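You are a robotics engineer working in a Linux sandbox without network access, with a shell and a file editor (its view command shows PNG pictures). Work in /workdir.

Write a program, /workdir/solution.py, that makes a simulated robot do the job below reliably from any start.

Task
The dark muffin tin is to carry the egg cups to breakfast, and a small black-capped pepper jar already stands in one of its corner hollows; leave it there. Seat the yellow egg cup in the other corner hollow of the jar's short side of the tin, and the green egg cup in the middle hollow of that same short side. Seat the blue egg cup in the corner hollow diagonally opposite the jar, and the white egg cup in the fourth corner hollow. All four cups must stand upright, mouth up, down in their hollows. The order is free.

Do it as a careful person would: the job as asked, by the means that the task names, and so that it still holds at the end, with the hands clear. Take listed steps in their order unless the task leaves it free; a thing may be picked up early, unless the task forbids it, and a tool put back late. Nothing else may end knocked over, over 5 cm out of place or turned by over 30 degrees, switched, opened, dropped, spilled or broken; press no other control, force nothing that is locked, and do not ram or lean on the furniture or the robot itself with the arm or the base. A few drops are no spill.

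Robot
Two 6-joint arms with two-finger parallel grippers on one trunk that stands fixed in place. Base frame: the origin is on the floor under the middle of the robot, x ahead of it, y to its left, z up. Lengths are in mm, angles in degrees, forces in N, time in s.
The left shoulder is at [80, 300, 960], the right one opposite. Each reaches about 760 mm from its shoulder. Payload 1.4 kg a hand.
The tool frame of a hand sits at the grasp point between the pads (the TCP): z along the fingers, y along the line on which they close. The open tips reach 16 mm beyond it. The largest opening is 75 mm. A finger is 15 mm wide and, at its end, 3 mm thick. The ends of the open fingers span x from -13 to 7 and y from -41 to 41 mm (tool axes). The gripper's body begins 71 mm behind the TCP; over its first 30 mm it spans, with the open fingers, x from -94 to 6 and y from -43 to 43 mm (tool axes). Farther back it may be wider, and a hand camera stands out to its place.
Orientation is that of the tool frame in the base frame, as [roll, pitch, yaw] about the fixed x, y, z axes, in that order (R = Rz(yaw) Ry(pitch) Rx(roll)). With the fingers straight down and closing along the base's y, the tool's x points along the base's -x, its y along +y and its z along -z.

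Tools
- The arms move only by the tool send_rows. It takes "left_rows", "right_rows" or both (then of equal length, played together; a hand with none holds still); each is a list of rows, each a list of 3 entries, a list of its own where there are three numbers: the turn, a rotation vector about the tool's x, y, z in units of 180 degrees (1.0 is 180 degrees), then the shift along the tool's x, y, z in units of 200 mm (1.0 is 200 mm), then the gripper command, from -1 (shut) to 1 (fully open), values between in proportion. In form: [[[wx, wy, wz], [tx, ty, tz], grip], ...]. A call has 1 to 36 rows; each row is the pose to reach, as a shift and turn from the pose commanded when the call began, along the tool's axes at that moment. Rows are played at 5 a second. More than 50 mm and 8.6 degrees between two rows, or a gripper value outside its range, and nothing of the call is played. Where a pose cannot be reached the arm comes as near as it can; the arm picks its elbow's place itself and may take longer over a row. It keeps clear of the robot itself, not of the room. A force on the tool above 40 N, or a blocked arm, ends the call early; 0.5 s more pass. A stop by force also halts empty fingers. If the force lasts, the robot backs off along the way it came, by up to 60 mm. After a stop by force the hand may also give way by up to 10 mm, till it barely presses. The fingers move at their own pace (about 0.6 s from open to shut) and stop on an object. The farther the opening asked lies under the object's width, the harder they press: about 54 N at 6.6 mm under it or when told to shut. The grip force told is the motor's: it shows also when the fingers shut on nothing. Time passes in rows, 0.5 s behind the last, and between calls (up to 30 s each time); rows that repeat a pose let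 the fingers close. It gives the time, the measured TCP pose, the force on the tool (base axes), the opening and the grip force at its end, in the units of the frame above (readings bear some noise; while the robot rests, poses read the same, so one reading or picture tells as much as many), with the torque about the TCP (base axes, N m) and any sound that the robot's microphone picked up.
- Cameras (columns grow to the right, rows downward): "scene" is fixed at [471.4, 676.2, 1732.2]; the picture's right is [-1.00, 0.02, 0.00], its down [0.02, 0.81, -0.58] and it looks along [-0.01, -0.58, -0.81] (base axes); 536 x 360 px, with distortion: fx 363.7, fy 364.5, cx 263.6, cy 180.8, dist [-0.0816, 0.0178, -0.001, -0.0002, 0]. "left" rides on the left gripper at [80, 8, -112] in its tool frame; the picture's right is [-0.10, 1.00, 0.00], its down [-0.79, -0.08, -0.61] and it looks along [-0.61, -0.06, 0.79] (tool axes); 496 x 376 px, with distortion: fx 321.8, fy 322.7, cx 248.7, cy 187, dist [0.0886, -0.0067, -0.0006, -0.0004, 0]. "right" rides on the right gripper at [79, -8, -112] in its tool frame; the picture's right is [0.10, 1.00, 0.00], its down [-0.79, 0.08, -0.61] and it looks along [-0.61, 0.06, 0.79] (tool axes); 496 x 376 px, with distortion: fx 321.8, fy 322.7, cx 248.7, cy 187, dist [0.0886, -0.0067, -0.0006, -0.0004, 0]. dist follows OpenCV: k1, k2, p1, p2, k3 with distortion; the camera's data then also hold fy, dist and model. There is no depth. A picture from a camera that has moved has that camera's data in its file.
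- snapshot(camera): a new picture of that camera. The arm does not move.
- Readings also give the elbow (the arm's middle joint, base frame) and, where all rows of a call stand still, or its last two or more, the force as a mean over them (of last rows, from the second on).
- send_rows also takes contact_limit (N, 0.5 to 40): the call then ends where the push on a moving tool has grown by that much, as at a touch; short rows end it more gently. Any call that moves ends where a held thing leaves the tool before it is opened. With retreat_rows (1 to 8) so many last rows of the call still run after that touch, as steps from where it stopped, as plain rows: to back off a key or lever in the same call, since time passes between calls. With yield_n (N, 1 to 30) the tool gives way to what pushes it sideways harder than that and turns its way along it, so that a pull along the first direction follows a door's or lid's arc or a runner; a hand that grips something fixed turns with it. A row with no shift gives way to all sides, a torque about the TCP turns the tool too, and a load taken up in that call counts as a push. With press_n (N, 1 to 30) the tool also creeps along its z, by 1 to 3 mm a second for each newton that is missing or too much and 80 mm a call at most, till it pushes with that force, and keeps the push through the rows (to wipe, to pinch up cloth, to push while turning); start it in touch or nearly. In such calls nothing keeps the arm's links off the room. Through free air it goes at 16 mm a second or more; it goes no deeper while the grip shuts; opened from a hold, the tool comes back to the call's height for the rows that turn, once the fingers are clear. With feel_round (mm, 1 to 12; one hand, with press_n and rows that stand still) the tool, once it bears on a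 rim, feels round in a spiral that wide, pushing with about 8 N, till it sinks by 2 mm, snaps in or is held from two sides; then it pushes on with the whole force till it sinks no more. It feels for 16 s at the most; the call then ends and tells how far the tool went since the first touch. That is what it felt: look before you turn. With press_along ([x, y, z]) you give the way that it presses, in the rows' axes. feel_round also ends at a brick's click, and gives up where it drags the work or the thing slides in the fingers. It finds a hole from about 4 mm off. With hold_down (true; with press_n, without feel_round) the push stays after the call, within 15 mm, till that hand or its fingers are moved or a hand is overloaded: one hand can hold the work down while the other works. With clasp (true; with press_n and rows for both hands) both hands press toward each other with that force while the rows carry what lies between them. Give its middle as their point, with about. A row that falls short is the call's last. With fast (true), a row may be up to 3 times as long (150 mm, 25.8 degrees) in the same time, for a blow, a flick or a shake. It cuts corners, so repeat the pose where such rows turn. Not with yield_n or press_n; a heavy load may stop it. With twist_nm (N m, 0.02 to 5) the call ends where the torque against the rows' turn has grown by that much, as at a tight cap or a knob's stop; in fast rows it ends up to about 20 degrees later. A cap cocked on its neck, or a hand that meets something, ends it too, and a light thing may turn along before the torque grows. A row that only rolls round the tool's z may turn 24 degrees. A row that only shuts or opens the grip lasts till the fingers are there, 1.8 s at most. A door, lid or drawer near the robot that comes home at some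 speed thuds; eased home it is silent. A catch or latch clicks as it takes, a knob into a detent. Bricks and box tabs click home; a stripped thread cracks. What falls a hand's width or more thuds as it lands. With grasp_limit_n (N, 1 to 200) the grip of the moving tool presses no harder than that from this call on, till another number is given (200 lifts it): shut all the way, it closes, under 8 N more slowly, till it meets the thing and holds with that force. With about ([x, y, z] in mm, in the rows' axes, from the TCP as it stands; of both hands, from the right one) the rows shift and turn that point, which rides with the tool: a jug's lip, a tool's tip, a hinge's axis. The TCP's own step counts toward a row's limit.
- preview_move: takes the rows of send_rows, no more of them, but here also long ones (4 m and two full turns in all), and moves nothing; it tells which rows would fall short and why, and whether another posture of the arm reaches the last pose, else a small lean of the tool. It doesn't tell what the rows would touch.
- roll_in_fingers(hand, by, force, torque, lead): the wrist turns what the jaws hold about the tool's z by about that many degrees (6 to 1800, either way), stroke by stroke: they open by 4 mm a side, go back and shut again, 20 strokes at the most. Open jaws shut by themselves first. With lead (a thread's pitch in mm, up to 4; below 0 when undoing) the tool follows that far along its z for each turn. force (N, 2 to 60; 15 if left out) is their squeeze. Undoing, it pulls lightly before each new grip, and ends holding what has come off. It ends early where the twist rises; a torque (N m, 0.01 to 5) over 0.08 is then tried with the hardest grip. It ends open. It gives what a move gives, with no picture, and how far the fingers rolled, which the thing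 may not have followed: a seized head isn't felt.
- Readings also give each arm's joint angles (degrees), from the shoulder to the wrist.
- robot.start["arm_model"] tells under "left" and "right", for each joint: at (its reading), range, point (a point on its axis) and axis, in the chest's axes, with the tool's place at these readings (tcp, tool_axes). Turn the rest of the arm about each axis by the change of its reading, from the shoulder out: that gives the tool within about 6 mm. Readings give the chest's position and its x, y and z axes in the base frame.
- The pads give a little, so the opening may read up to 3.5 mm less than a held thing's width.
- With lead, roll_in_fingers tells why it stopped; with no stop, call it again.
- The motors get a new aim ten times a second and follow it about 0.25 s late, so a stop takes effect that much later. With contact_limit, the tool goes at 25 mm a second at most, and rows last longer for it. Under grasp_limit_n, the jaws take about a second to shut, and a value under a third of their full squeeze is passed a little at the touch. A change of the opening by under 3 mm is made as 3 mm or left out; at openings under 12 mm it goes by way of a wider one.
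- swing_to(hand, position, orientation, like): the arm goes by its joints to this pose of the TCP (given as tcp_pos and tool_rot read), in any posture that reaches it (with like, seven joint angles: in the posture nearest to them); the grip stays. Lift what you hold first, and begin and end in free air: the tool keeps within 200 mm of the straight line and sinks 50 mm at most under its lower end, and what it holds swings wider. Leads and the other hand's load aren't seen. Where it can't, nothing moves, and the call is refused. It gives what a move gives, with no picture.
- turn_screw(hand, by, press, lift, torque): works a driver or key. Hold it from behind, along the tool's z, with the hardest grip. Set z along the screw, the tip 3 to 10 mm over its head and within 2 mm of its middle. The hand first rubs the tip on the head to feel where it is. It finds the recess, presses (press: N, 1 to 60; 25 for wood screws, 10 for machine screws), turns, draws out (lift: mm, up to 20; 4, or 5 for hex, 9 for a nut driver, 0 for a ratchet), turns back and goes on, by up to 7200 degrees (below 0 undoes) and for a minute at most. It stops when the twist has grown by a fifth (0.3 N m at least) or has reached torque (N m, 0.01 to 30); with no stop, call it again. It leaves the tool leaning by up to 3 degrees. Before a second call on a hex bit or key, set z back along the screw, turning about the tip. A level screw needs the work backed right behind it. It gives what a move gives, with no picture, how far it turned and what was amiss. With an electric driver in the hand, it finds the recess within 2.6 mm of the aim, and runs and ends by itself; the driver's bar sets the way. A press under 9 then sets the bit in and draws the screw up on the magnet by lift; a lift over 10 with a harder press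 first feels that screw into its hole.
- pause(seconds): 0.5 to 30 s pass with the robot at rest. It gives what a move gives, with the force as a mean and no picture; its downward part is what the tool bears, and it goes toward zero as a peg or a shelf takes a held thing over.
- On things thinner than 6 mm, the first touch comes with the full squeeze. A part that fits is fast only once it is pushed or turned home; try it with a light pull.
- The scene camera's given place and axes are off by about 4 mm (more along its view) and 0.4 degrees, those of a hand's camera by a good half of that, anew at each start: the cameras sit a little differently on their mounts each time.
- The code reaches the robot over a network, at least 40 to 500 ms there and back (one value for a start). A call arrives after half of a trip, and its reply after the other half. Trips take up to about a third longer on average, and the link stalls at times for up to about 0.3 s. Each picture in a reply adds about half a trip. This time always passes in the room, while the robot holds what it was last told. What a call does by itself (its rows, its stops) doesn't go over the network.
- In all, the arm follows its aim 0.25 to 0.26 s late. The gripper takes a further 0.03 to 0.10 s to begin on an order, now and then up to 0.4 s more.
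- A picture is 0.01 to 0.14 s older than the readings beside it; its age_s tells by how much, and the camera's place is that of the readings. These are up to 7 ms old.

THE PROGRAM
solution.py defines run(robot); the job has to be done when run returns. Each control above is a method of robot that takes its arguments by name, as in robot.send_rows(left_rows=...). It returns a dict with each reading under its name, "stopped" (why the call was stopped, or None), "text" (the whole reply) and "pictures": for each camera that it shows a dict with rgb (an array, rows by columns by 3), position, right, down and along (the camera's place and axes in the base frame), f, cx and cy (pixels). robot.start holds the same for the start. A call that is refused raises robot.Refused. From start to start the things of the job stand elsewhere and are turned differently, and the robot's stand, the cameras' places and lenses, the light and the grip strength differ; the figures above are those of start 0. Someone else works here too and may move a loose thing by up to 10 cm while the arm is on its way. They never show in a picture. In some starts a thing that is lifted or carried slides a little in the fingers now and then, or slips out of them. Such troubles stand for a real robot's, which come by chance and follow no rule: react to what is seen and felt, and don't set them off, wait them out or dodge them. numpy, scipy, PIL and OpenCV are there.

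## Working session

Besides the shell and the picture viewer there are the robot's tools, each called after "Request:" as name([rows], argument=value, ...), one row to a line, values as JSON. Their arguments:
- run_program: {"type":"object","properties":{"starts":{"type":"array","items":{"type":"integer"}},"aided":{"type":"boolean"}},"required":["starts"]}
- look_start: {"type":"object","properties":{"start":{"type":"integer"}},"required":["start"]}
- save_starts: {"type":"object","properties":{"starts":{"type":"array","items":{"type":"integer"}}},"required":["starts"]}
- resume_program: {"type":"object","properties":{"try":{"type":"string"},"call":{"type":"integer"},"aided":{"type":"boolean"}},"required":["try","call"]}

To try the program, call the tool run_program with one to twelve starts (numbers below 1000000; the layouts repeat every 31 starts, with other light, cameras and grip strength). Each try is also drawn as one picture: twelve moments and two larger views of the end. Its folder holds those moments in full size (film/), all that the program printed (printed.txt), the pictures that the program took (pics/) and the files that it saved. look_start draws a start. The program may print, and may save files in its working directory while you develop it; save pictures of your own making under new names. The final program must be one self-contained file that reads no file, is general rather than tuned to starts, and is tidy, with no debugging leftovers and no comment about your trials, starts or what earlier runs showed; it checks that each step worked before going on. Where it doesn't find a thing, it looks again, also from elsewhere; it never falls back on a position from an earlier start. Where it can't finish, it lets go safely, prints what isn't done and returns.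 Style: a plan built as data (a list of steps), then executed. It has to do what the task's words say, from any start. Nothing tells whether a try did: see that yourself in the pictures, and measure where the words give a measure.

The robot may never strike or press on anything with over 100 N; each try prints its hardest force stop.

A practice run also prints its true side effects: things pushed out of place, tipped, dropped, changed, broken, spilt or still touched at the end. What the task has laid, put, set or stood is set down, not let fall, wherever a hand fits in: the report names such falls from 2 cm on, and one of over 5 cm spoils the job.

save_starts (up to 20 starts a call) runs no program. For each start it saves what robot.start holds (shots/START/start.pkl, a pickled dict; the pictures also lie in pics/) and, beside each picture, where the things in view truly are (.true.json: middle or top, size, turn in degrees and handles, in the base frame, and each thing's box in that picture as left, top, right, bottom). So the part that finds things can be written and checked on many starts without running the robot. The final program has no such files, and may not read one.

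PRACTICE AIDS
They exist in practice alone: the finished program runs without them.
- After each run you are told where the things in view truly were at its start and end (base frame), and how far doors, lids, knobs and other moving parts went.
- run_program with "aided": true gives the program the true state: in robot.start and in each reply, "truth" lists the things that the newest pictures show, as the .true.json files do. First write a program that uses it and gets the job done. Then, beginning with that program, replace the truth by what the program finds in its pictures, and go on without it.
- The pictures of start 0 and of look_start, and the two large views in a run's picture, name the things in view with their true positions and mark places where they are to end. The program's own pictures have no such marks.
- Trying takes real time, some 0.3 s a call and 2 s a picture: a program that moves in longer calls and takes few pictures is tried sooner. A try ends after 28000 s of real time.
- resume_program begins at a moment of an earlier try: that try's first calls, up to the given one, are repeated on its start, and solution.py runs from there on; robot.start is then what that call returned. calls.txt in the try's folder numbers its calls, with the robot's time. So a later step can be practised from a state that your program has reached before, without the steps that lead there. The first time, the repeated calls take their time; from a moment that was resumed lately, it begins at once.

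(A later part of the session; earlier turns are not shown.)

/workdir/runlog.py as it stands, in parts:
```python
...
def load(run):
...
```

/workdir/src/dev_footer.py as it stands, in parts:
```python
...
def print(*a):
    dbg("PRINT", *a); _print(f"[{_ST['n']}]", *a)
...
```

```bash
cd /workdir && grep -n "PRINT\|sight\|GRIP\|SET\|TEXT" runs/012_start0/debug.txt | cut -c1-200 | sed -n 1,75p; tail -1 runs/012_start*/debug.txt
```

```text
6:[5 t11]   sight yellow True [520.5 420.6 916.8] lean 0 score 0.90 true [520.0, 430.0, 917.0] tilt 0 err [ 0.5 -9.4 -0.2] 
7:[5 t11]   sight green True [694.9 386.2 916.6] lean 0 score 0.99 true [693.0, 395.0, 917.0] tilt 0 err [ 1.9 -8.8 -0.4] 
8:[5 t11]   sight white True [506.6 -64.8 916.4] lean 0 score 0.88 true [503.0, -50.0, 917.0] tilt 0 err [  3.6 -14.8  -0.6] 
9:[5 t11]   sight blue True [634.3 -56.7 916.8] lean 0 score 0.99 true [630.0, -43.0, 917.0] tilt 0 err [  4.3 -13.7  -0.2] 
12:[7 t17]   sight yellow True [521.9 426.1 916.2] lean 0 score 0.78 true [520.0, 430.0, 917.0] tilt 0 err [ 1.9 -3.9 -0.8] 
13:[7 t17]   sight yellow True [522.3 426.2 915.8] lean 0 score 0.79 true [520.0, 430.0, 917.0] tilt 0 err [ 2.3 -3.8 -1.2] 
14:[7 t17] GRIP left cost 1.1 pitch 21.0 open 62.0 joints [15.3 36.7 52.  70.4 -0.1 -0.3]
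18:[10 t28]   sight yellow False
19:[10 t28] PRINT seat the yellow cup: the yellow cup is out of sight
22:[12 t34]   sight yellow True [436.6 437.9 917.3] lean 0 score 0.77 true [437.0, 442.0, 917.0] tilt 0 err [-0.4 -4.1  0.3] 
25:[14 t39]   sight yellow True [437.7 437.9 916.3] lean 0 score 0.76 true [437.0, 442.0, 917.0] tilt 0 err [ 0.7 -4.1 -0.7] 
26:[14 t39]   sight yellow True [438.3 438.1 915.7] lean 0 score 0.76 true [437.0, 442.0, 917.0] tilt 0 err [ 1.3 -3.9 -1.3] 
27:[14 t39] GRIP left cost 0.9 pitch 18.1 open 62.0 joints [20.2 21.  75.1 65.8 -0.2 -0.1]
30:[16 t48]   sight yellow True [438.3 437.3 916.6] lean 0 score 0.83 true [437.0, 442.0, 917.0] tilt 0 err [ 1.3 -4.7 -0.4] 
33:[18 t50]   sight yellow True [438.2 437.5 916.5] lean 0 score 0.90 true [437.0, 442.0, 917.0] tilt 0 err [ 1.2 -4.5 -0.5] 
36:[20 t53]   sight yellow True [438.3 437.7 916.8] lean 0 score 0.92 true [437.0, 442.0, 917.0] tilt 0 err [ 1.3 -4.3 -0.2] 
41:[23 t58] SET True cost 1.3 lean 0 [477.2 296.1 921. ] joints [-0.5 25.3 68.1 69.6  0.1  0.4]
46:[27 t69] PRINT seat the yellow cup: TEST drop at 0.85
51:[31 t74]   sight yellow True [482.9 296.4 924.8] lean 44 score 0.79 true [478.0, 299.0, 928.0] tilt 49 err [ 4.9 -2.6 -3.2] 
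52:[31 t74]   sight yellow True [482.  296.2 925.9] lean 46 score 0.78 true [478.0, 299.0, 928.0] tilt 49 err [ 4.  -2.8 -2.1] 
53:[31 t74] GRIP left cost 9.6 pitch 11.3 open 62.0 joints [ -4.4  28.4  61.9  82.1  -8.4 -78. ]
56:[33 t93]   sight yellow True [478.6 297.3 925.6] lean 46 score 0.93 true [478.0, 299.0, 928.0] tilt 49 err [ 0.6 -1.7 -2.4] 
59:[35 t95]   sight yellow True [478.7 296.6 924.9] lean 45 score 0.93 true [478.0, 299.0, 928.0] tilt 49 err [ 0.7 -2.4 -3.1] 
62:[37 t98]   sight yellow True [478.6 298.5 929. ] lean 47 score 0.93 true [478.0, 299.0, 928.0] tilt 49 err [ 0.6 -0.5  1. ] 
68:[41 t104] SET True cost 0.1 lean 0 [477.6 299.5 921. ] joints [  0.4  -6.  124.1   1.2  -0.6   0.2]
77:[49 t119]   sight yellow True [478.  299.4 921. ] lean 0 score 0.97 true [477.0, 298.0, 921.0] tilt 0 err [1.  1.4 0. ] seated
81:[52 t124]   sight green True [695.5 395.9 915.5] lean 0 score 0.89 true [693.0, 395.0, 917.0] tilt 0 err [ 2.5  0.9 -1.5] 
82:[52 t124]   sight green True [696.  396.  915.1] lean 0 score 0.89 true [693.0, 395.0, 917.0] tilt 0 err [ 3.   1.  -1.9] 
83:[52 t124] GRIP left cost 4.0 pitch 53.9 open 62.0 joints [ 9.3 49.2 45.6 31.3 -3.4 -2.7]
85:[54 t128]   sight green True [695.3 395.3 917.2] lean 0 score 0.92 true [693.0, 395.0, 917.0] tilt 0 err [2.3 0.3 0.2] 
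87:[56 t130]   sight green True [695.3 392.5 917.6] lean 0 score 0.90 true [693.0, 395.0, 917.0] tilt 0 err [ 2.3 -2.5  0.6] 
89:[58 t132]   sight green True [694.7 392.2 918. ] lean 0 score 0.94 true [693.0, 395.0, 917.0] tilt 0 err [ 1.7 -2.8  1. ] 
95:[63 t140] SET True cost 0.9 lean 0 [561.1 299.7 921. ] joints [-0.1 17.  93.9 16.9  0.4  0.1]
100:[67 t151] PRINT seat the green cup: TEST drop at 0.51
105:[71 t157]   sight green True [644.5 348.8 945.4] lean 0 score 0.92 true [637.0, 349.0, 949.0] tilt 2 err [ 7.5 -0.2 -3.6] 
106:[71 t157]   sight green True [643.3 348.8 946.1] lean 0 score 0.92 true [637.0, 349.0, 949.0] tilt 2 err [ 6.3 -0.2 -2.9] 
107:[71 t157] PRINT seat the green cup: no hand can take the cup as it lies
110:[73 t166]   sight green True [642.  348.4 946.3] lean 1 score 0.93 true [637.0, 349.0, 949.0] tilt 2 err [ 5.  -0.6 -2.7] 
111:[73 t166]   sight green True [641.5 348.5 946.6] lean 1 score 0.93 true [637.0, 349.0, 949.0] tilt 2 err [ 4.5 -0.5 -2.4] 
112:[73 t166] PRINT seat the green cup: no hand can take the cup as it lies
115:[75 t174]   sight green True [640.7 348.2 947. ] lean 1 score 0.92 true [637.0, 349.0, 949.0] tilt 2 err [ 3.7 -0.8 -2. ] 
116:[75 t174]   sight green True [640.2 348.1 947.2] lean 1 score 0.92 true [637.0, 349.0, 949.0] tilt 2 err [ 3.2 -0.9 -1.8] 
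117:[75 t174] GRIP left cost 18.3 pitch 51.0 open 62.0 joints [ 20.2  60.4  23.5  79.4 -48.9 112.8]
120:[78 t187]   sight green True [637.7 346.4 948.7] lean 1 score 0.93 true [637.0, 349.0, 949.0] tilt 2 err [ 0.7 -2.6 -0.3] 
123:[80 t189]   sight green True [637.7 346.6 949.3] lean 2 score 0.99 true [637.0, 349.0, 949.0] tilt 2 err [ 0.7 -2.4  0.3] 
126:[82 t192]   sight green True [637.7 347.  949.2] lean 2 score 0.99 true [637.0, 349.0, 949.0] tilt 2 err [ 0.7 -2.   0.2] 
132:[86 t198] SET True cost 3.7 lean 0 [561.1 299.  921. ] joints [ 17.8  48.   49.5  79.8 -47.7  93.4]
143:[94 t211]   sight green True [560.9 299.5 921. ] lean 0 score 0.94 true [560.0, 298.0, 921.0] tilt 0 err [0.9 1.5 0. ] seated
147:[97 t221]   sight white True [503.4 -50.8 917.1] lean 0 score 0.94 true [503.0, -50.0, 917.0] tilt 0 err [ 0.4 -0.8  0.1] 
148:[97 t221]   sight white True [502.8 -50.3 917.7] lean 0 score 0.96 true [503.0, -50.0, 917.0] tilt 0 err [-0.2 -0.3  0.7] 
149:[97 t221] GRIP left cost 3.4 pitch 51.0 open 62.0 joints [-37.9  31.3  73.2  24.5  -1.7  -1.2]
152:[99 t225]   sight white True [506.8 -52.4 917.6] lean 0 score 0.89 true [503.0, -50.0, 917.0] tilt 0 err [ 3.8 -2.4  0.6] 
155:[101 t228]   sight white True [509.6 -55.3 917.1] lean 1 score 0.74 true [503.0, -50.0, 917.0] tilt 0 err [ 6.6 -5.3  0.1] 
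157:[103 t233]   sight white True [503.3 -52.5 918.4] lean 1 score 0.67 true [503.0, -50.0, 917.0] tilt 0 err [ 0.3 -2.5  1.4] 
163:[108 t242] SET True cost 1.6 lean 0 [643.9  59.6 921. ] joints [-22.7  48.2  44.1  37.4   1.9   1.9]
168:[112 t253] PRINT seat the white cup: TEST drop at 0.74
173:[116 t259]   sight white True [603.5  29.8 950.1] lean 0 score 0.97 true [604.0, 30.0, 950.0] tilt 2 err [-0.5 -0.2  0.1] 
174:[116 t259]   sight white True [603.   30.  950.4] lean 1 score 0.97 true [604.0, 30.0, 950.0] tilt 2 err [-1.   0.   0.4] 
175:[116 t259] GRIP left cost 3.4 pitch 51.0 open 62.0 joints [-26.9  40.4  50.9  37.7   1.9   0.7]
178:[118 t264]   sight white True [603.6  28.9 949.8] lean 1 score 0.95 true [604.0, 30.0, 950.0] tilt 2 err [-0.4 -1.1 -0.2] 
181:[120 t266]   sight white True [603.4  28.8 950.2] lean 1 score 0.92 true [604.0, 30.0, 950.0] tilt 2 err [-0.6 -1.2  0.2] 
184:[122 t269]   sight white True [603.3  29.  950.3] lean 2 score 0.91 true [604.0, 30.0, 950.0] tilt 2 err [-0.7 -1.   0.3] 
190:[126 t275] SET True cost 1.5 lean 0 [643.1  59.1 921. ] joints [-22.8  47.8  45.1  36.5   2.1   1.9]
202:[135 t288]   sight white True [643.9  59.6 921. ] lean 0 score 0.92 true [645.0, 58.0, 921.0] tilt 0 err [-1.1  1.6  0. ] seated
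206:[138 t298]   sight blue True [631.9 -41.6 916.5] lean 0 score 0.99 true [630.0, -43.0, 917.0] tilt 0 err [ 1.9  1.4 -0.5] 
207:[138 t298]   sight blue True [632.6 -41.3 915.9] lean 0 score 0.99 true [630.0, -43.0, 917.0] tilt 0 err [ 2.6  1.7 -1.1] 
208:[138 t298] GRIP right cost 3.2 pitch 51.0 open 62.0 joints [24.2 47.2 47.1 34.8  0.5  0.6]
212:[141 t303]   sight blue True [632.  -42.2 917.2] lean 0 score 0.98 true [630.0, -43.0, 917.0] tilt 0 err [2.  0.8 0.2] 
215:[143 t306]   sight blue True [632.1 -42.8 917.1] lean 0 score 0.97 true [630.0, -43.0, 917.0] tilt 0 err [2.1 0.2 0.1] 
217:[145 t308]   sight blue True [633.5 -43.4 916.9] lean 0 score 0.96 true [630.0, -43.0, 917.0] tilt 0 err [ 3.5 -0.4 -0.1] 
223:[149 t314] SET True cost 1.2 lean 0 [478.   59.2 921. ] joints [40.5 28.  78.  22.7 -0.  -1.1]
228:[153 t326] PRINT seat the blue cup: TEST drop at 0.79
234:[158 t338]   sight blue True [521.8  45.6 951.8] lean 0 score 0.98 true [523.0, 45.0, 950.0] tilt 0 err [-1.2  0.6  1.8] 
235:[158 t338]   sight blue True [523.   44.9 950.8] lean 0 score 0.98 true [523.0, 45.0, 950.0] tilt 0 err [ 0.  -0.1  0.8] 
236:[158 t338] GRIP left cost 1.7 pitch 30.0 open 62.0 joints [-28.7  41.1  39.1  69.9  -0.6  -1.1]tail: option used in invalid context -- 1
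```

```bash
cd /workdir && for s in 18 19 20; do echo == $s; grep -A14 "PRINT" runs/012_start$s/debug.txt | grep "PRINT\|sight\|GRIP\|SET" | cut -c1-190; done
```

```text
== 18
[21 t53] PRINT seat the yellow cup: TEST drop at 0.72
[25 t58]   sight yellow True [428.3 186.3 949.8] lean 0 score 0.92 true [425.0, 184.0, 950.0] tilt 3 err [ 3.3  2.3 -0.2] 
[25 t58]   sight yellow True [427.8 186.4 950.1] lean 0 score 0.93 true [425.0, 184.0, 950.0] tilt 3 err [2.8 2.4 0.1] 
[25 t58] GRIP left cost 1.0 pitch 18.1 open 62.0 joints [-17.1  16.6  73.2  72.1   0.3   2.1]
[27 t63]   sight yellow True [427.2 187.4 950.4] lean 1 score 0.87 true [425.0, 184.0, 950.0] tilt 3 err [2.2 3.4 0.4] 
[29 t66]   sight yellow True [427.3 187.2 950.3] lean 1 score 0.96 true [425.0, 184.0, 950.0] tilt 3 err [2.3 3.2 0.3] 
[63 t118] PRINT seat the green cup: TEST drop at 0.87
[67 t123]   sight green True [506.4 155.  930. ] lean 52 score 0.94 true [509.0, 151.0, 929.0] tilt 51 err [-2.6  4.   1. ] 
[67 t123]   sight green True [506.5 155.  930. ] lean 52 score 0.94 true [509.0, 151.0, 929.0] tilt 51 err [-2.5  4.   1. ] 
[67 t123] GRIP left cost 13.5 pitch 13.1 open 52.0 joints [-22.8  31.6  57.9  78.7  -5.5 -93. ]
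[70 t142]   sight green True [509.4 149.4 927. ] lean 49 score 0.96 true [509.0, 151.0, 929.0] tilt 51 err [ 0.4 -1.6 -2. ] 
[72 t144]   sight green True [509.5 149.1 926.6] lean 49 score 0.95 true [509.0, 151.0, 929.0] tilt 51 err [ 0.5 -1.9 -2.4] 
[125 t270] PRINT seat the white cup: TEST drop at 0.41
[129 t275]   sight white True [ 456.9 -232.1  911.2] lean 90 score 0.97 true [453.0, -235.0, 915.0] tilt 90 err [ 3.9  2.9 -3.8] 
[131 t281]   sight white True [ 459.5 -230.2  909.5] lean 90 score 0.94 true [453.0, -235.0, 915.0] tilt 90 err [ 6.5  4.8 -5.5] 
[131 t281]   sight white True [ 462.3 -229.4  907.7] lean 90 score 0.93 true [453.0, -235.0, 915.0] tilt 90 err [ 9.3  5.6 -7.3] 
[131 t281] GRIP right cost 9.6 pitch 28.0 open 62.0 joints [ -9.3  36.1  67.3  83.1  27.3 -78.3]
[133 t288]   sight white True [ 456.  -238.2  914.5] lean 90 score 0.94 true [453.0, -235.0, 915.0] tilt 90 err [ 3.  -3.2 -0.5] 
[133 t288] PRINT seat the white cup: the white cup is not as it was
[136 t296]   sight white True [ 453.1 -233.7  914.4] lean 90 score 0.94 true [453.0, -235.0, 915.0] tilt 90 err [ 0.1  1.3 -0.6] 
[136 t296]   sight white True [ 453.3 -233.7  914.4] lean 90 score 0.94 true [453.0, -235.0, 915.0] tilt 90 err [ 0.3  1.3 -0.6] 
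[136 t296] GRIP right cost 6.4 pitch 42.0 open 62.0 joints [-14.4  32.3  80.3  73.6  41.6 -79. ]
[138 t303]   sight white True [ 456.  -238.6  915.3] lean 90 score 0.88 true [453.0, -235.0, 915.0] tilt 90 err [ 3.  -3.6  0.3] 
[140 t305]   sight white True [ 456.2 -236.7  915.5] lean 90 score 0.79 true [453.0, -235.0, 915.0] tilt 90 err [ 3.2 -1.7  0.5] 
[142 t312]   sight white True [ 457.1 -233.8  910.8] lean 90 score 0.91 true [453.0, -235.0, 915.0] tilt 90 err [ 4.1  1.2 -4.2] 
[174 t369] PRINT seat the blue cup: TEST drop at 0.77
[178 t375]   sight blue True [ 459.8 -117.   950.3] lean 0 score 0.96 true [460.0, -117.0, 950.0] tilt 2 err [-0.2 -0.   0.3] 
[178 t375]   sight blue True [ 460.9 -116.6  949.4] lean 0 score 0.96 true [460.0, -117.0, 950.0] tilt 2 err [ 0.9  0.4 -0.6] 
[178 t375] GRIP right cost 1.0 pitch 17.9 open 62.0 joints [24.6 30.4 53.8 77.9  0.2  0.4]
[180 t380]   sight blue True [ 460.3 -117.   950.1] lean 0 score 0.99 true [460.0, -117.0, 950.0] tilt 2 err [0.3 0.  0.1] 
[182 t382]   sight blue True [ 460.9 -116.7  949.6] lean 1 score 0.98 true [460.0, -117.0, 950.0] tilt 2 err [ 0.9  0.3 -0.4] 
[204 t417] PRINT All four cups are seated.
== 19
[23 t42] PRINT seat the yellow cup: TEST drop at 0.74
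[27 t48]   sight yellow True [467.  125.6 951.3] lean 0 score 0.92 true [467.0, 126.0, 950.0] tilt 0 err [-0.  -0.4  1.3] 
[27 t48]   sight yellow True [468.3 124.9 950.4] lean 0 score 0.93 true [467.0, 126.0, 950.0] tilt 0 err [ 1.3 -1.1  0.4] 
[27 t48] GRIP left cost 1.0 pitch 18.0 open 62.0 joints [-23.2  31.3  52.2  78.5  -0.6  -1.7]
[29 t52]   sight yellow True [468.5 125.2 950.6] lean 0 score 0.92 true [467.0, 126.0, 950.0] tilt 0 err [ 1.5 -0.8  0.6] 
[31 t54]   sight yellow True [468.8 125.1 950.2] lean 0 score 0.97 true [467.0, 126.0, 950.0] tilt 0 err [ 1.8 -0.9  0.2] 
[60 t94] PRINT seat the green cup: TEST drop at 0.69
[64 t100]   sight green True [544.8 134.  950.9] lean 0 score 0.97 true [546.0, 135.0, 950.0] tilt 2 err [-1.2 -1.   0.9] 
[64 t100]   sight green True [545.8 133.8 950. ] lean 0 score 0.97 true [546.0, 135.0, 950.0] tilt 2 err [-0.2 -1.2  0. ] 
[64 t100] GRIP left cost 2.0 pitch 30.0 open 62.0 joints [-18.7  36.4  47.1  66.5  -1.   -1. ]
[66 t104]   sight green True [545.8 134.2 950.4] lean 1 score 0.98 true [546.0, 135.0, 950.0] tilt 2 err [-0.2 -0.8  0.4] 
[68 t106]   sight green True [546.4 134.  950.1] lean 1 score 0.96 true [546.0, 135.0, 950.0] tilt 2 err [ 0.4 -1.   0.1] 
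[99 t151] PRINT seat the white cup: TEST drop at 0.51
[103 t156]   sight white False
[105 t162]   sight white True [ 558.6 -278.6  916.6] lean 0 score 0.95 true [559.0, -279.0, 915.0] tilt 90 err [-0.4  0.4  1.6] 
[107 t166]   sight white True [ 559.7 -279.4  916.1] lean 90 score 0.97 true [559.0, -279.0, 915.0] tilt 90 err [ 0.7 -0.4  1.1] 
[107 t166]   sight blue True [ 624.9 -240.9  916.4] lean 0 score 0.97 true [622.0, -242.0, 917.0] tilt 0 err [ 2.9  1.1 -0.6] 
[107 t166]   sight white True [ 559.5 -279.1  916.2] lean 90 score 0.97 true [559.0, -279.0, 915.0] tilt 90 err [ 0.5 -0.1  1.2] 
[107 t166] GRIP right cost 14.8 pitch 29.7 open 62.0 joints [-12.8  47.6  45.   75.9  27.6 -63.5]
[141 t226] PRINT seat the blue cup: TEST drop at 0.33
[145 t231]   sight blue True [ 637.8 -250.8  915.6] lean 90 score 0.89 true [639.0, -251.0, 915.0] tilt 90 err [-1.2  0.2  0.6] 
[147 t235]   sight blue True [ 639.  -251.   914.4] lean 90 score 0.97 true [639.0, -251.0, 915.0] tilt 90 err [ 0.   0.  -0.6] 
[147 t235]   sight blue True [ 640.2 -250.9  913.8] lean 90 score 0.96 true [639.0, -251.0, 915.0] tilt 90 err [ 1.2  0.1 -1.2] 
[147 t235] GRIP right cost 21.4 pitch 37.8 open 62.0 joints [ 3.7 45.9 46.1 50.6  5.2  6.8]
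[149 t245]   sight blue True [ 639.4 -250.7  915.6] lean 90 score 0.97 true [639.0, -251.0, 915.0] tilt 90 err [0.4 0.3 0.6] 
[196 t322] PRINT All four cups are seated.
== 20
[21 t38] PRINT seat the yellow cup: TEST drop at 0.67
[25 t42]   sight yellow True [492.1 189.6 948.5] lean 0 score 0.86 true [489.0, 192.0, 950.0] tilt 2 err [ 3.1 -2.4 -1.5] 
[25 t42]   sight yellow True [492.1 189.6 948.5] lean 0 score 0.87 true [489.0, 192.0, 950.0] tilt 2 err [ 3.1 -2.4 -1.5] 
[25 t42] GRIP left cost 1.0 pitch 18.0 open 62.0 joints [-14.1  31.6  52.1  78.3  -0.6  -0.7]
[27 t46]   sight yellow True [490.4 189.9 949.5] lean 1 score 0.78 true [489.0, 192.0, 950.0] tilt 2 err [ 1.4 -2.1 -0.5] 
[29 t54]   sight yellow True [490.5 189.7 949.6] lean 1 score 0.95 true [489.0, 192.0, 950.0] tilt 2 err [ 1.5 -2.3 -0.4] 
[61 t96] PRINT seat the green cup: TEST drop at 0.67
[65 t101]   sight green True [567.5 192.2 948. ] lean 0 score 0.92 true [566.0, 198.0, 949.0] tilt 2 err [ 1.5 -5.8 -1. ] 
[65 t101]   sight green True [568.3 192.1 947.5] lean 1 score 0.92 true [566.0, 198.0, 949.0] tilt 2 err [ 2.3 -5.9 -1.5] 
[65 t101] GRIP left cost 1.8 pitch 29.9 open 62.0 joints [-11.9  38.1  44.8  67.1   0.5   2. ]
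[67 t105]   sight green True [566.4 193.3 948.5] lean 1 score 0.96 true [566.0, 198.0, 949.0] tilt 2 err [ 0.4 -4.7 -0.5] 
[69 t107]   sight green True [566.8 193.1 948.7] lean 2 score 0.94 true [566.0, 198.0, 949.0] tilt 2 err [ 0.8 -4.9 -0.3] 
[101 t154] PRINT seat the white cup: TEST drop at 0.77
[105 t160]   sight white True [ 604.6 -127.7  950.9] lean 0 score 0.95 true [607.0, -126.0, 950.0] tilt 1 err [-2.4 -1.7  0.9] 
[105 t160]   sight white True [ 605.4 -127.5  950.4] lean 0 score 0.96 true [607.0, -126.0, 950.0] tilt 1 err [-1.6 -1.5  0.4] 
[105 t160] GRIP right cost 3.0 pitch 48.3 open 62.0 joints [18.  33.5 60.5 37.7 -2.  -2.2]
[107 t165]   sight white True [ 606.5 -127.1  950. ] lean 1 score 0.94 true [607.0, -126.0, 950.0] tilt 1 err [-0.5 -1.1 -0. ] 
[109 t167]   sight white True [ 607.8 -127.7  950. ] lean 1 score 0.91 true [607.0, -126.0, 950.0] tilt 1 err [ 0.8 -1.7 -0. ] 
[128 t198] PRINT seat the blue cup: the blue cup is not as it was
[130 t201]   sight blue True [ 533.1 -188.   916.6] lean 0 score 0.99 true [533.0, -186.0, 917.0] tilt 0 err [ 0.1 -2.  -0.4] 
[130 t201]   sight blue True [ 534.  -187.7  915.8] lean 0 score 0.99 true [533.0, -186.0, 917.0] tilt 0 err [ 1.  -1.7 -1.2] 
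[130 t201] GRIP right cost 1.8 pitch 21.1 open 62.0 joints [13.3 38.7 48.7 71.5  0.5  1.6]
[132 t205]   sight blue True [ 531.9 -188.4  917.3] lean 0 score 0.99 true [533.0, -186.0, 917.0] tilt 0 err [-1.1 -2.4  0.3] 
[134 t207]   sight blue True [ 531.9 -188.8  917.4] lean 0 score 0.99 true [533.0, -186.0, 917.0] tilt 0 err [-1.1 -2.8  0.4] 
[136 t209]   sight blue True [ 531.8 -189.3  917.6] lean 0 score 1.00 true [533.0, -186.0, 917.0] tilt 0 err [-1.2 -3.3  0.6] 
[143 t221] PRINT seat the blue cup: TEST drop at 0.36
[147 t226]   sight blue True [ 499.6 -234.1  913.7] lean 90 score 0.97 true [498.0, -232.0, 915.0] tilt 90 err [ 1.6 -2.1 -1.3] 
[149 t230]   sight blue True [ 501.3 -234.   911.7] lean 90 score 0.95 true [498.0, -232.0, 915.0] tilt 90 err [ 3.3 -2.  -3.3] 
[149 t230]   sight blue True [ 502.9 -233.6  910.3] lean 90 score 0.95 true [498.0, -232.0, 915.0] tilt 90 err [ 4.9 -1.6 -4.7] 
[149 t230] GRIP right cost 8.9 pitch 28.0 open 62.0 joints [ -9.3  39.2  61.3  80.7  28.  -85.9]
[151 t237]   sight blue True [ 498.  -231.8  913.9] lean 90 score 0.96 true [498.0, -232.0, 915.0] tilt 90 err [-0.   0.2 -1.1] 
[153 t239]   sight blue True [ 497.6 -230.7  917.8] lean 90 score 0.98 true [498.0, -232.0, 915.0] tilt 90 err [-0.4  1.3  2.8] 
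[175 t276] PRINT All four cups are seated.
```

```bash
cd /workdir && grep -h -i -B1 -A3 "left the\|slip\|leaves\|lost" runs/00[3-9]*/printed.txt runs/00[3-9]*/debug.txt runs/00[3-9]*/calls.txt 2>/dev/null | cut -c1-260 | head -50; for s in 0 18 19 20; do tail -n1 runs/012_start$s/debug.txt; done
```

```text
[54] seat the green cup: the left arm was stopped: stopped in row 4 (left hand): the held thing left the tool; the commanded pose is now the measured one
[130] seat the white cup: the white cup is not seen in its hollow
--
[42] seat the green cup: no hand can take the green cup to its hollow
[58] seat the white cup: the right arm was stopped: stopped in row 4 (right hand): the held thing left the tool; the commanded pose is now the measured one
--

[54 t60] PRINT seat the green cup: the left arm was stopped: stopped in row 4 (left hand): the held thing left the tool; the commanded pose is now the measured one
[55 t62] play l 2 tool [635.6 173.5 974. ] p 44.6 lag [-0.3 -1.3 -0.4] w 61.9 F [-0.1, -0.1, 0.5] 0.0
[56 t64] play l 7 tool [ 584.3  184.7 1013.8] p 44.1 lag [-2.5  0.3  5.1] w 61.9 F [6.6, -0.8, 1.1] 0.2
[57 t64] look left sup 0.83 n 81 tin [566.  -70.3  90. ] err [-6.2 -2.3 -2.6 -0.2 -2.6  0.9]
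--

[58 t74] PRINT seat the white cup: the right arm was stopped: stopped in row 4 (right hand): the held thing left the tool; the commanded pose is now the measured one
[59 t76] play r 2 tool [ 540.5 -273.   963.1] p 46.9 lag [-0.1 -0.9 -0.2] w 61.8 F [-0.2, -0.4, 1.3] 0.0
[60 t78] play r 7 tool [ 489.1 -275.5 1008.6] p 47.3 lag [-3.6 -0.8 -0.5] w 61.8 F [4.7, -0.1, 0.3] 0.1
[61 t78] look right sup 0.91 n 181 tin [563.  -15.8  89.8] err [-5.2  3.6 -6.8  1.5 -2.5 -4.5]
[182 t376] cpu 73.442548961
[204 t417] cpu 97.26056810300001
[196 t322] cpu 55.51572621299999
[175 t276] cpu 46.447092208
```

```bash
cd /workdir && python3 - <<'E'
import glob,pickle
for f in sorted(glob.glob('runs/00[3-9]*/log.pkl')):
    try: st,L=pickle.load(open(f,'rb'))
    except Exception as e: print(f,e); continue
    for n,(name,kw,o) in enumerate(L,1):
        if o.get('stopped'):
            print(f,n,o['stopped'][:80],[ (k,o[k]) for k in o if 'width' in k or 'finger_f' in k], [l for l in o['text'].splitlines() if 'sound' in l.lower()])
E
```

```text
runs/003_start0/log.pkl too many values to unpack (expected 2)
runs/004_start0/log.pkl too many values to unpack (expected 2)
runs/007_start2/log.pkl 18 stopped in row 11 (left hand): the force on the tool changed by as much as was a [('left_gripper_width', 75.0), ('left_finger_force', 0.1), ('right_gripper_width', 75.0), ('right_finger_force', 0.0)] []
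runs/007_start2/log.pkl 26 stopped in row 11 (left hand): the force on the tool changed by as much as was a [('left_gripper_width', 75.0), ('left_finger_force', 0.0), ('right_gripper_width', 75.0), ('right_finger_force', 0.1)] []
runs/007_start2/log.pkl 34 stopped in row 12 (left hand): the force on the tool changed by as much as was a [('left_gripper_width', 75.0), ('left_finger_force', 0.1), ('right_gripper_width', 75.0), ('right_finger_force', 0.0)] []
runs/007_start2/log.pkl 42 stopped in row 12 (left hand): the force on the tool changed by as much as was a [('left_gripper_width', 75.0), ('left_finger_force', 0.0), ('right_gripper_width', 75.0), ('right_finger_force', 0.0)] []
```

```bash
cd /workdir && grep -l "left the tool" runs/*/*.txt; ls runs/ | tr '\n' ' '; for f in $(grep -l "left the tool" runs/*/calls.txt); do grep -B1 -A1 "left the tool" $f | cut -c1-400; done; grep -h -B3 "left the tool" runs/*/debug.txt | cut -c1-220
```

```text
runs/006_start3/debug.txt
runs/006_start3/printed.txt
runs/006_start6/debug.txt
runs/006_start6/printed.txt
003_start0 004_start0 005_start2 006_start0 006_start1 006_start3 006_start4 006_start5 006_start6 007_start2 008_start0 008_start4 008_start6 008_start7 009_start10 009_start11 009_start12 009_start13 009_start14 009_start15 009_start16 009_start17 009_start8 009_start9 010_start0 010_start18 010_start19 011_start0 011_start18 011_start19 011_start20 012_start0 012_start18 012_start19 012_start20 left joints allow a turn about the tool's z of: [120.0, -120.0]
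chest position: [0.1, 0.0, 960.2]

[54 t60] PRINT seat the green cup: the left arm was stopped: stopped in row 4 (left hand): the held thing left the tool; the commanded pose is now the measured one
--
right joints allow a turn about the tool's z of: [110.0, -120.0]
chest position: [0.0, -0.2, 960.1]

[58 t74] PRINT seat the white cup: the right arm was stopped: stopped in row 4 (right hand): the held thing left the tool; the commanded pose is now the measured one
```

```bash
cd /workdir && grep -h -B32 -A12 "PRINT.*left the tool" runs/006_start3/debug.txt runs/006_start6/debug.txt | cut -c1-230
```

```text
[46 t52] play l 2 tool [638.4 174.4 932.3] p 45.4 lag [-1.  -2.2 -2.7] w 62.4 F [8.2, -1.2, 2.7] 0.1
[47 t53] play l 2 tool [637.5 173.9 931.3] p 45.1 lag [-1.6 -2.  -0.1] w 62.4 F [-7.0, 2.5, -2.0] 0.1
[48 t54] play l 2 tool [635.9 174.4 930.6] p 44.6 lag [-0.5 -2.3  3.2] w 62.4 F [-0.9, 1.3, -0.1] 0.0
[49 t54] look left norims tin [566.  -70.1  90.1] err [-6.2 -3.6 -2.4  0.1 -2.6  0.9]
[49 t54]   fit [638.5 172.7 917.2] lean 0.1 score 0.93 view 1.00 true [632.0, 177.0, 917.0] tilt 0 err [ 6.5 -4.3  0.2]
[49 t54]   fit [638.5 172.8 917.3] lean 0.1 score 0.93 view 1.00 true [632.0, 177.0, 917.0] tilt 0 err [ 6.5 -4.2  0.3]
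[50 t55] play l 2 tool [635.5 172.5 932.4] p 44.7 lag [-0.3 -1.7  5.3] w 62.4 F [1.5, 0.1, -0.5] 0.1
[51 t56] play l 2 tool [636.6 174.3 934.8] p 44.8 lag [-0.3 -2.8  5.2] w 62.4 F [8.9, -1.9, 0.6] 0.1
[52 t58] play l 2 tool [636.2 173.  934.3] p 44.8 lag [-0.  -1.5  5.7] w 42.1 F [2.0, -0.1, 0.2] 23.4
[53 t58] look left norims tin [566.  -70.1  90.1] err [-6.2 -3.6 -2.4  0.1 -2.6  0.9]
[53 t58]   fit [639.1 172.1 917.1] lean 1.6 score 0.96 view 0.89 true [632.0, 176.0, 917.0] tilt 0 err [ 7.1 -3.9  0.1]
[53 t58]   held rim [-3.6 -0.4 -1. ] axis 43.2 -0.4 off seat [ 73.3 122.2  -3.9]
[54 t60] TEXT time_s: 60.1
left_tcp_pos: [633.0, 176.2, 967.6]
left_tool_rot: [-179.2, 41.9, 169.1]
left_ft_force: [-8.6, 1.1, -3.3]
left_wrist_torque: [-0.02, -0.05, -0.08]
left_gripper_width: 26.2
left_finger_force: 0.2
left_joint angles: [12.1, 45.4, 0.0, 51.4, 41.3, 90.0, 0.9]
left_elbow: [262.9, 255.9, 1145.1]
right_tcp_pos: [267.9, -397.1, 1029.5]
right_tool_rot: [-179.9, 17.5, 154.7]
right_ft_force: [0.3, -0.6, 0.2]
right_wrist_torque: [-0.01, 0.0, 0.01]
right_gripper_width: 75.0
right_finger_force: 0.0
right_joint angles: [-24.9, -14.6, 0.0, 105.4, 71.7, 90.2, 0.4]
right_elbow: [17.9, -280.1, 1214.9]
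left joints allow a turn about the tool's z of: [120.0, -120.0]
chest position: [0.1, 0.0, 960.2]

[54 t60] PRINT seat the green cup: the left arm was stopped: stopped in row 4 (left hand): the held thing left the tool; the commanded pose is now the measured one
[55 t62] play l 2 tool [635.6 173.5 974. ] p 44.6 lag [-0.3 -1.3 -0.4] w 61.9 F [-0.1, -0.1, 0.5] 0.0
[56 t64] play l 7 tool [ 584.3  184.7 1013.8] p 44.1 lag [-2.5  0.3  5.1] w 61.9 F [6.6, -0.8, 1.1] 0.2
[57 t64] look left sup 0.83 n 81 tin [566.  -70.3  90. ] err [-6.2 -2.3 -2.6 -0.2 -2.6  0.9]
[58 t64] look scene sup 0.47 n 652 tin [566.  -70.3  90. ] err [-3.7  1.4 -1.5 -0.2 -0.3  0.1]
[58 t64]   fit [636.6 186.8 916.9] lean 0.0 score 0.71 view 1.00 true [632.0, 187.0, 917.0] tilt 0 err [ 4.6 -0.2 -0.1]
[58 t64]   fit [636.7 186.8 916.8] lean 0.0 score 0.71 view 1.00 true [632.0, 187.0, 917.0] tilt 0 err [ 4.7 -0.2 -0.2]
[58 t64] GRIP green left 42.0 twist [44.5 46.9 46.6 -0.  -0. ]
[59 t67] play l 5 tool [ 489.   214.5 1041.1] p 21.5 lag [ 0.4  1.2 -1. ] w 61.9 F [-10.0, 0.6, -5.9] 0.0
[60 t67] look left sup 0.80 n 216 tin [566.2 -70.4  90. ] err [-6.3 -2.5 -2.2 -0.1 -2.6  1.1]
[60 t67]   fit [640.8 185.9 915.9] lean 0.1 score 0.94 view 1.00 true [632.0, 187.0, 917.0] tilt 0 err [ 8.8 -1.1 -1.1]
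[60 t67]   fit [641.2 185.8 915.6] lean 0.1 score 0.94 view 1.00 true [632.0, 187.0, 917.0] tilt 0 err [ 9.2 -1.2 -1.4]
[60 t67] GRIP green left 45.0 twist [42.9 51.5 40.6 -0.  -0. ]
--
[51 t66]   fit [ 543.4 -273.8  917.6] lean 0.3 score 0.89 view 1.00 true [541.0, -277.0, 917.0] tilt 0 err [2.4 3.2 0.6]
[51 t66]   fit [ 543.3 -273.8  917.6] lean 0.3 score 0.89 view 1.00 true [541.0, -277.0, 917.0] tilt 0 err [2.3 3.2 0.6]
[52 t68] play r 3 tool [ 542.8 -273.9  939.4] p 48.7 lag [ 2.6  0.1 -2.9] w 62.1 F [-1.9, -0.1, 0.9] 0.1
[53 t69] play r 2 tool [ 544.3 -274.   938.6] p 49.0 lag [-0.4  0.2 -6.5] w 62.1 F [0.0, 0.0, 1.7] 0.0
[54 t70] play r 2 tool [ 542.  -273.9  933.8] p 48.4 lag [-1.1  0.1 -5.2] w 62.1 F [1.6, -0.6, 0.6] 0.0
[55 t70] look right sup 0.91 n 95 tin [563.1 -15.8  89.9] err [-5.   4.  -6.7  1.3 -2.5 -4.5]
[55 t70]   fit [ 543.  -273.7  917.6] lean 0.3 score 0.61 view 1.00 true [541.0, -277.0, 917.0] tilt 0 err [2.  3.3 0.6]
[55 t70]   fit [ 543.  -273.7  917.6] lean 0.3 score 0.61 view 1.00 true [541.0, -277.0, 917.0] tilt 0 err [2.  3.3 0.6]
[56 t72] play r 2 tool [ 542.1 -274.4  933.3] p 48.3 lag [-1.1  0.5 -4.7] w 41.9 F [1.7, 0.7, 2.0] 22.2
[57 t72] look right sup 0.96 n 113 tin [563.1 -15.8  89.9] err [-5.   4.1 -6.7  1.3 -2.5 -4.5]
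[57 t72]   fit [ 544.9 -273.8  916.9] lean 2.6 score 0.62 view 0.89 true [541.0, -278.0, 917.0] tilt 0 err [ 3.9  4.2 -0.1]
[57 t72]   held rim [-5.1  0.3 -1.7] axis 45.8 0.2 off seat [-100.9 -137.8   -4.1]
[58 t74] TEXT time_s: 74.4
left_tcp_pos: [271.2, 393.5, 1026.1]
left_tool_rot: [177.4, 16.3, -156.2]
left_ft_force: [0.4, -0.8, 0.2]
left_wrist_torque: [0.01, -0.01, -0.04]
left_gripper_width: 62.1
left_finger_force: 0.1
left_joint angles: [-22.0, -13.3, 0.0, 105.1, 72.0, 93.1, 1.7]
left_elbow: [22.0, 285.0, 1217.1]
right_tcp_pos: [541.5, -277.3, 954.3]
right_tool_rot: [174.1, 44.1, 177.0]
right_ft_force: [-2.2, 0.4, -1.0]
right_wrist_torque: [0.0, -0.09, -0.11]
right_gripper_width: 12.7
right_finger_force: 0.1
right_joint angles: [1.4, 17.5, 0.0, 98.8, 19.4, 87.1, 3.2]
right_elbow: [160.1, -298.0, 1211.9]
right joints allow a turn about the tool's z of: [110.0, -120.0]
chest position: [0.0, -0.2, 960.1]

[58 t74] PRINT seat the white cup: the right arm was stopped: stopped in row 4 (right hand): the held thing left the tool; the commanded pose is now the measured one
[59 t76] play r 2 tool [ 540.5 -273.   963.1] p 46.9 lag [-0.1 -0.9 -0.2] w 61.8 F [-0.2, -0.4, 1.3] 0.0
[60 t78] play r 7 tool [ 489.1 -275.5 1008.6] p 47.3 lag [-3.6 -0.8 -0.5] w 61.8 F [4.7, -0.1, 0.3] 0.1
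[61 t78] look right sup 0.91 n 181 tin [563.  -15.8  89.8] err [-5.2  3.6 -6.8  1.5 -2.5 -4.5]
[62 t78] look scene sup 0.86 n 654 tin [563.1 -15.6  89.8] err [-0.1  0.3 -3.1 -0.2  0.2  0.2]
[62 t78]   fit [ 539.2 -272.8  916.9] lean 0.0 score 0.81 view 1.00 true [537.0, -278.0, 917.0] tilt 0 err [ 2.2  5.2 -0.1]
[62 t78]   fit [ 539.  -272.9  917. ] lean 0.0 score 0.81 view 1.00 true [537.0, -278.0, 917.0] tilt 0 err [ 2.   5.1 -0. ]
[62 t78]   fit [774.9 318.1 917.8] lean 0.0 score 0.42 view 1.00 true [717.0, 185.0, 917.0] tilt 0 err [ 57.9 133.1   0.8]
[62 t78]   fit [775.  318.4 917.9] lean 0.0 score 0.41 view 1.00 true [717.0, 185.0, 917.0] tilt 0 err [ 58.  133.4   0.9]
[62 t78]   fit [802.9 380.2 915.7] lean 0.1 score 0.48 view 1.00 true [717.0, 185.0, 917.0] tilt 0 err [ 85.9 195.2  -1.3]
[62 t78]   fit [802.6 379.6 915.6] lean 0.1 score 0.48 view 1.00 true [717.0, 185.0, 917.0] tilt 0 err [ 85.6 194.6  -1.4]
[62 t78]   fit [ 394.8 -258.2  916.6] lean 0.1 score 0.43 view 1.00 true [537.0, -278.0, 917.0] tilt 0 err [-142.2   19.8   -0.4]
[62 t78]   fit [ 394.9 -258.5  916.5] lean 0.1 score 0.41 view 1.00 true [537.0, -278.0, 917.0] tilt 0 err [-142.1   19.5   -0.5]
```

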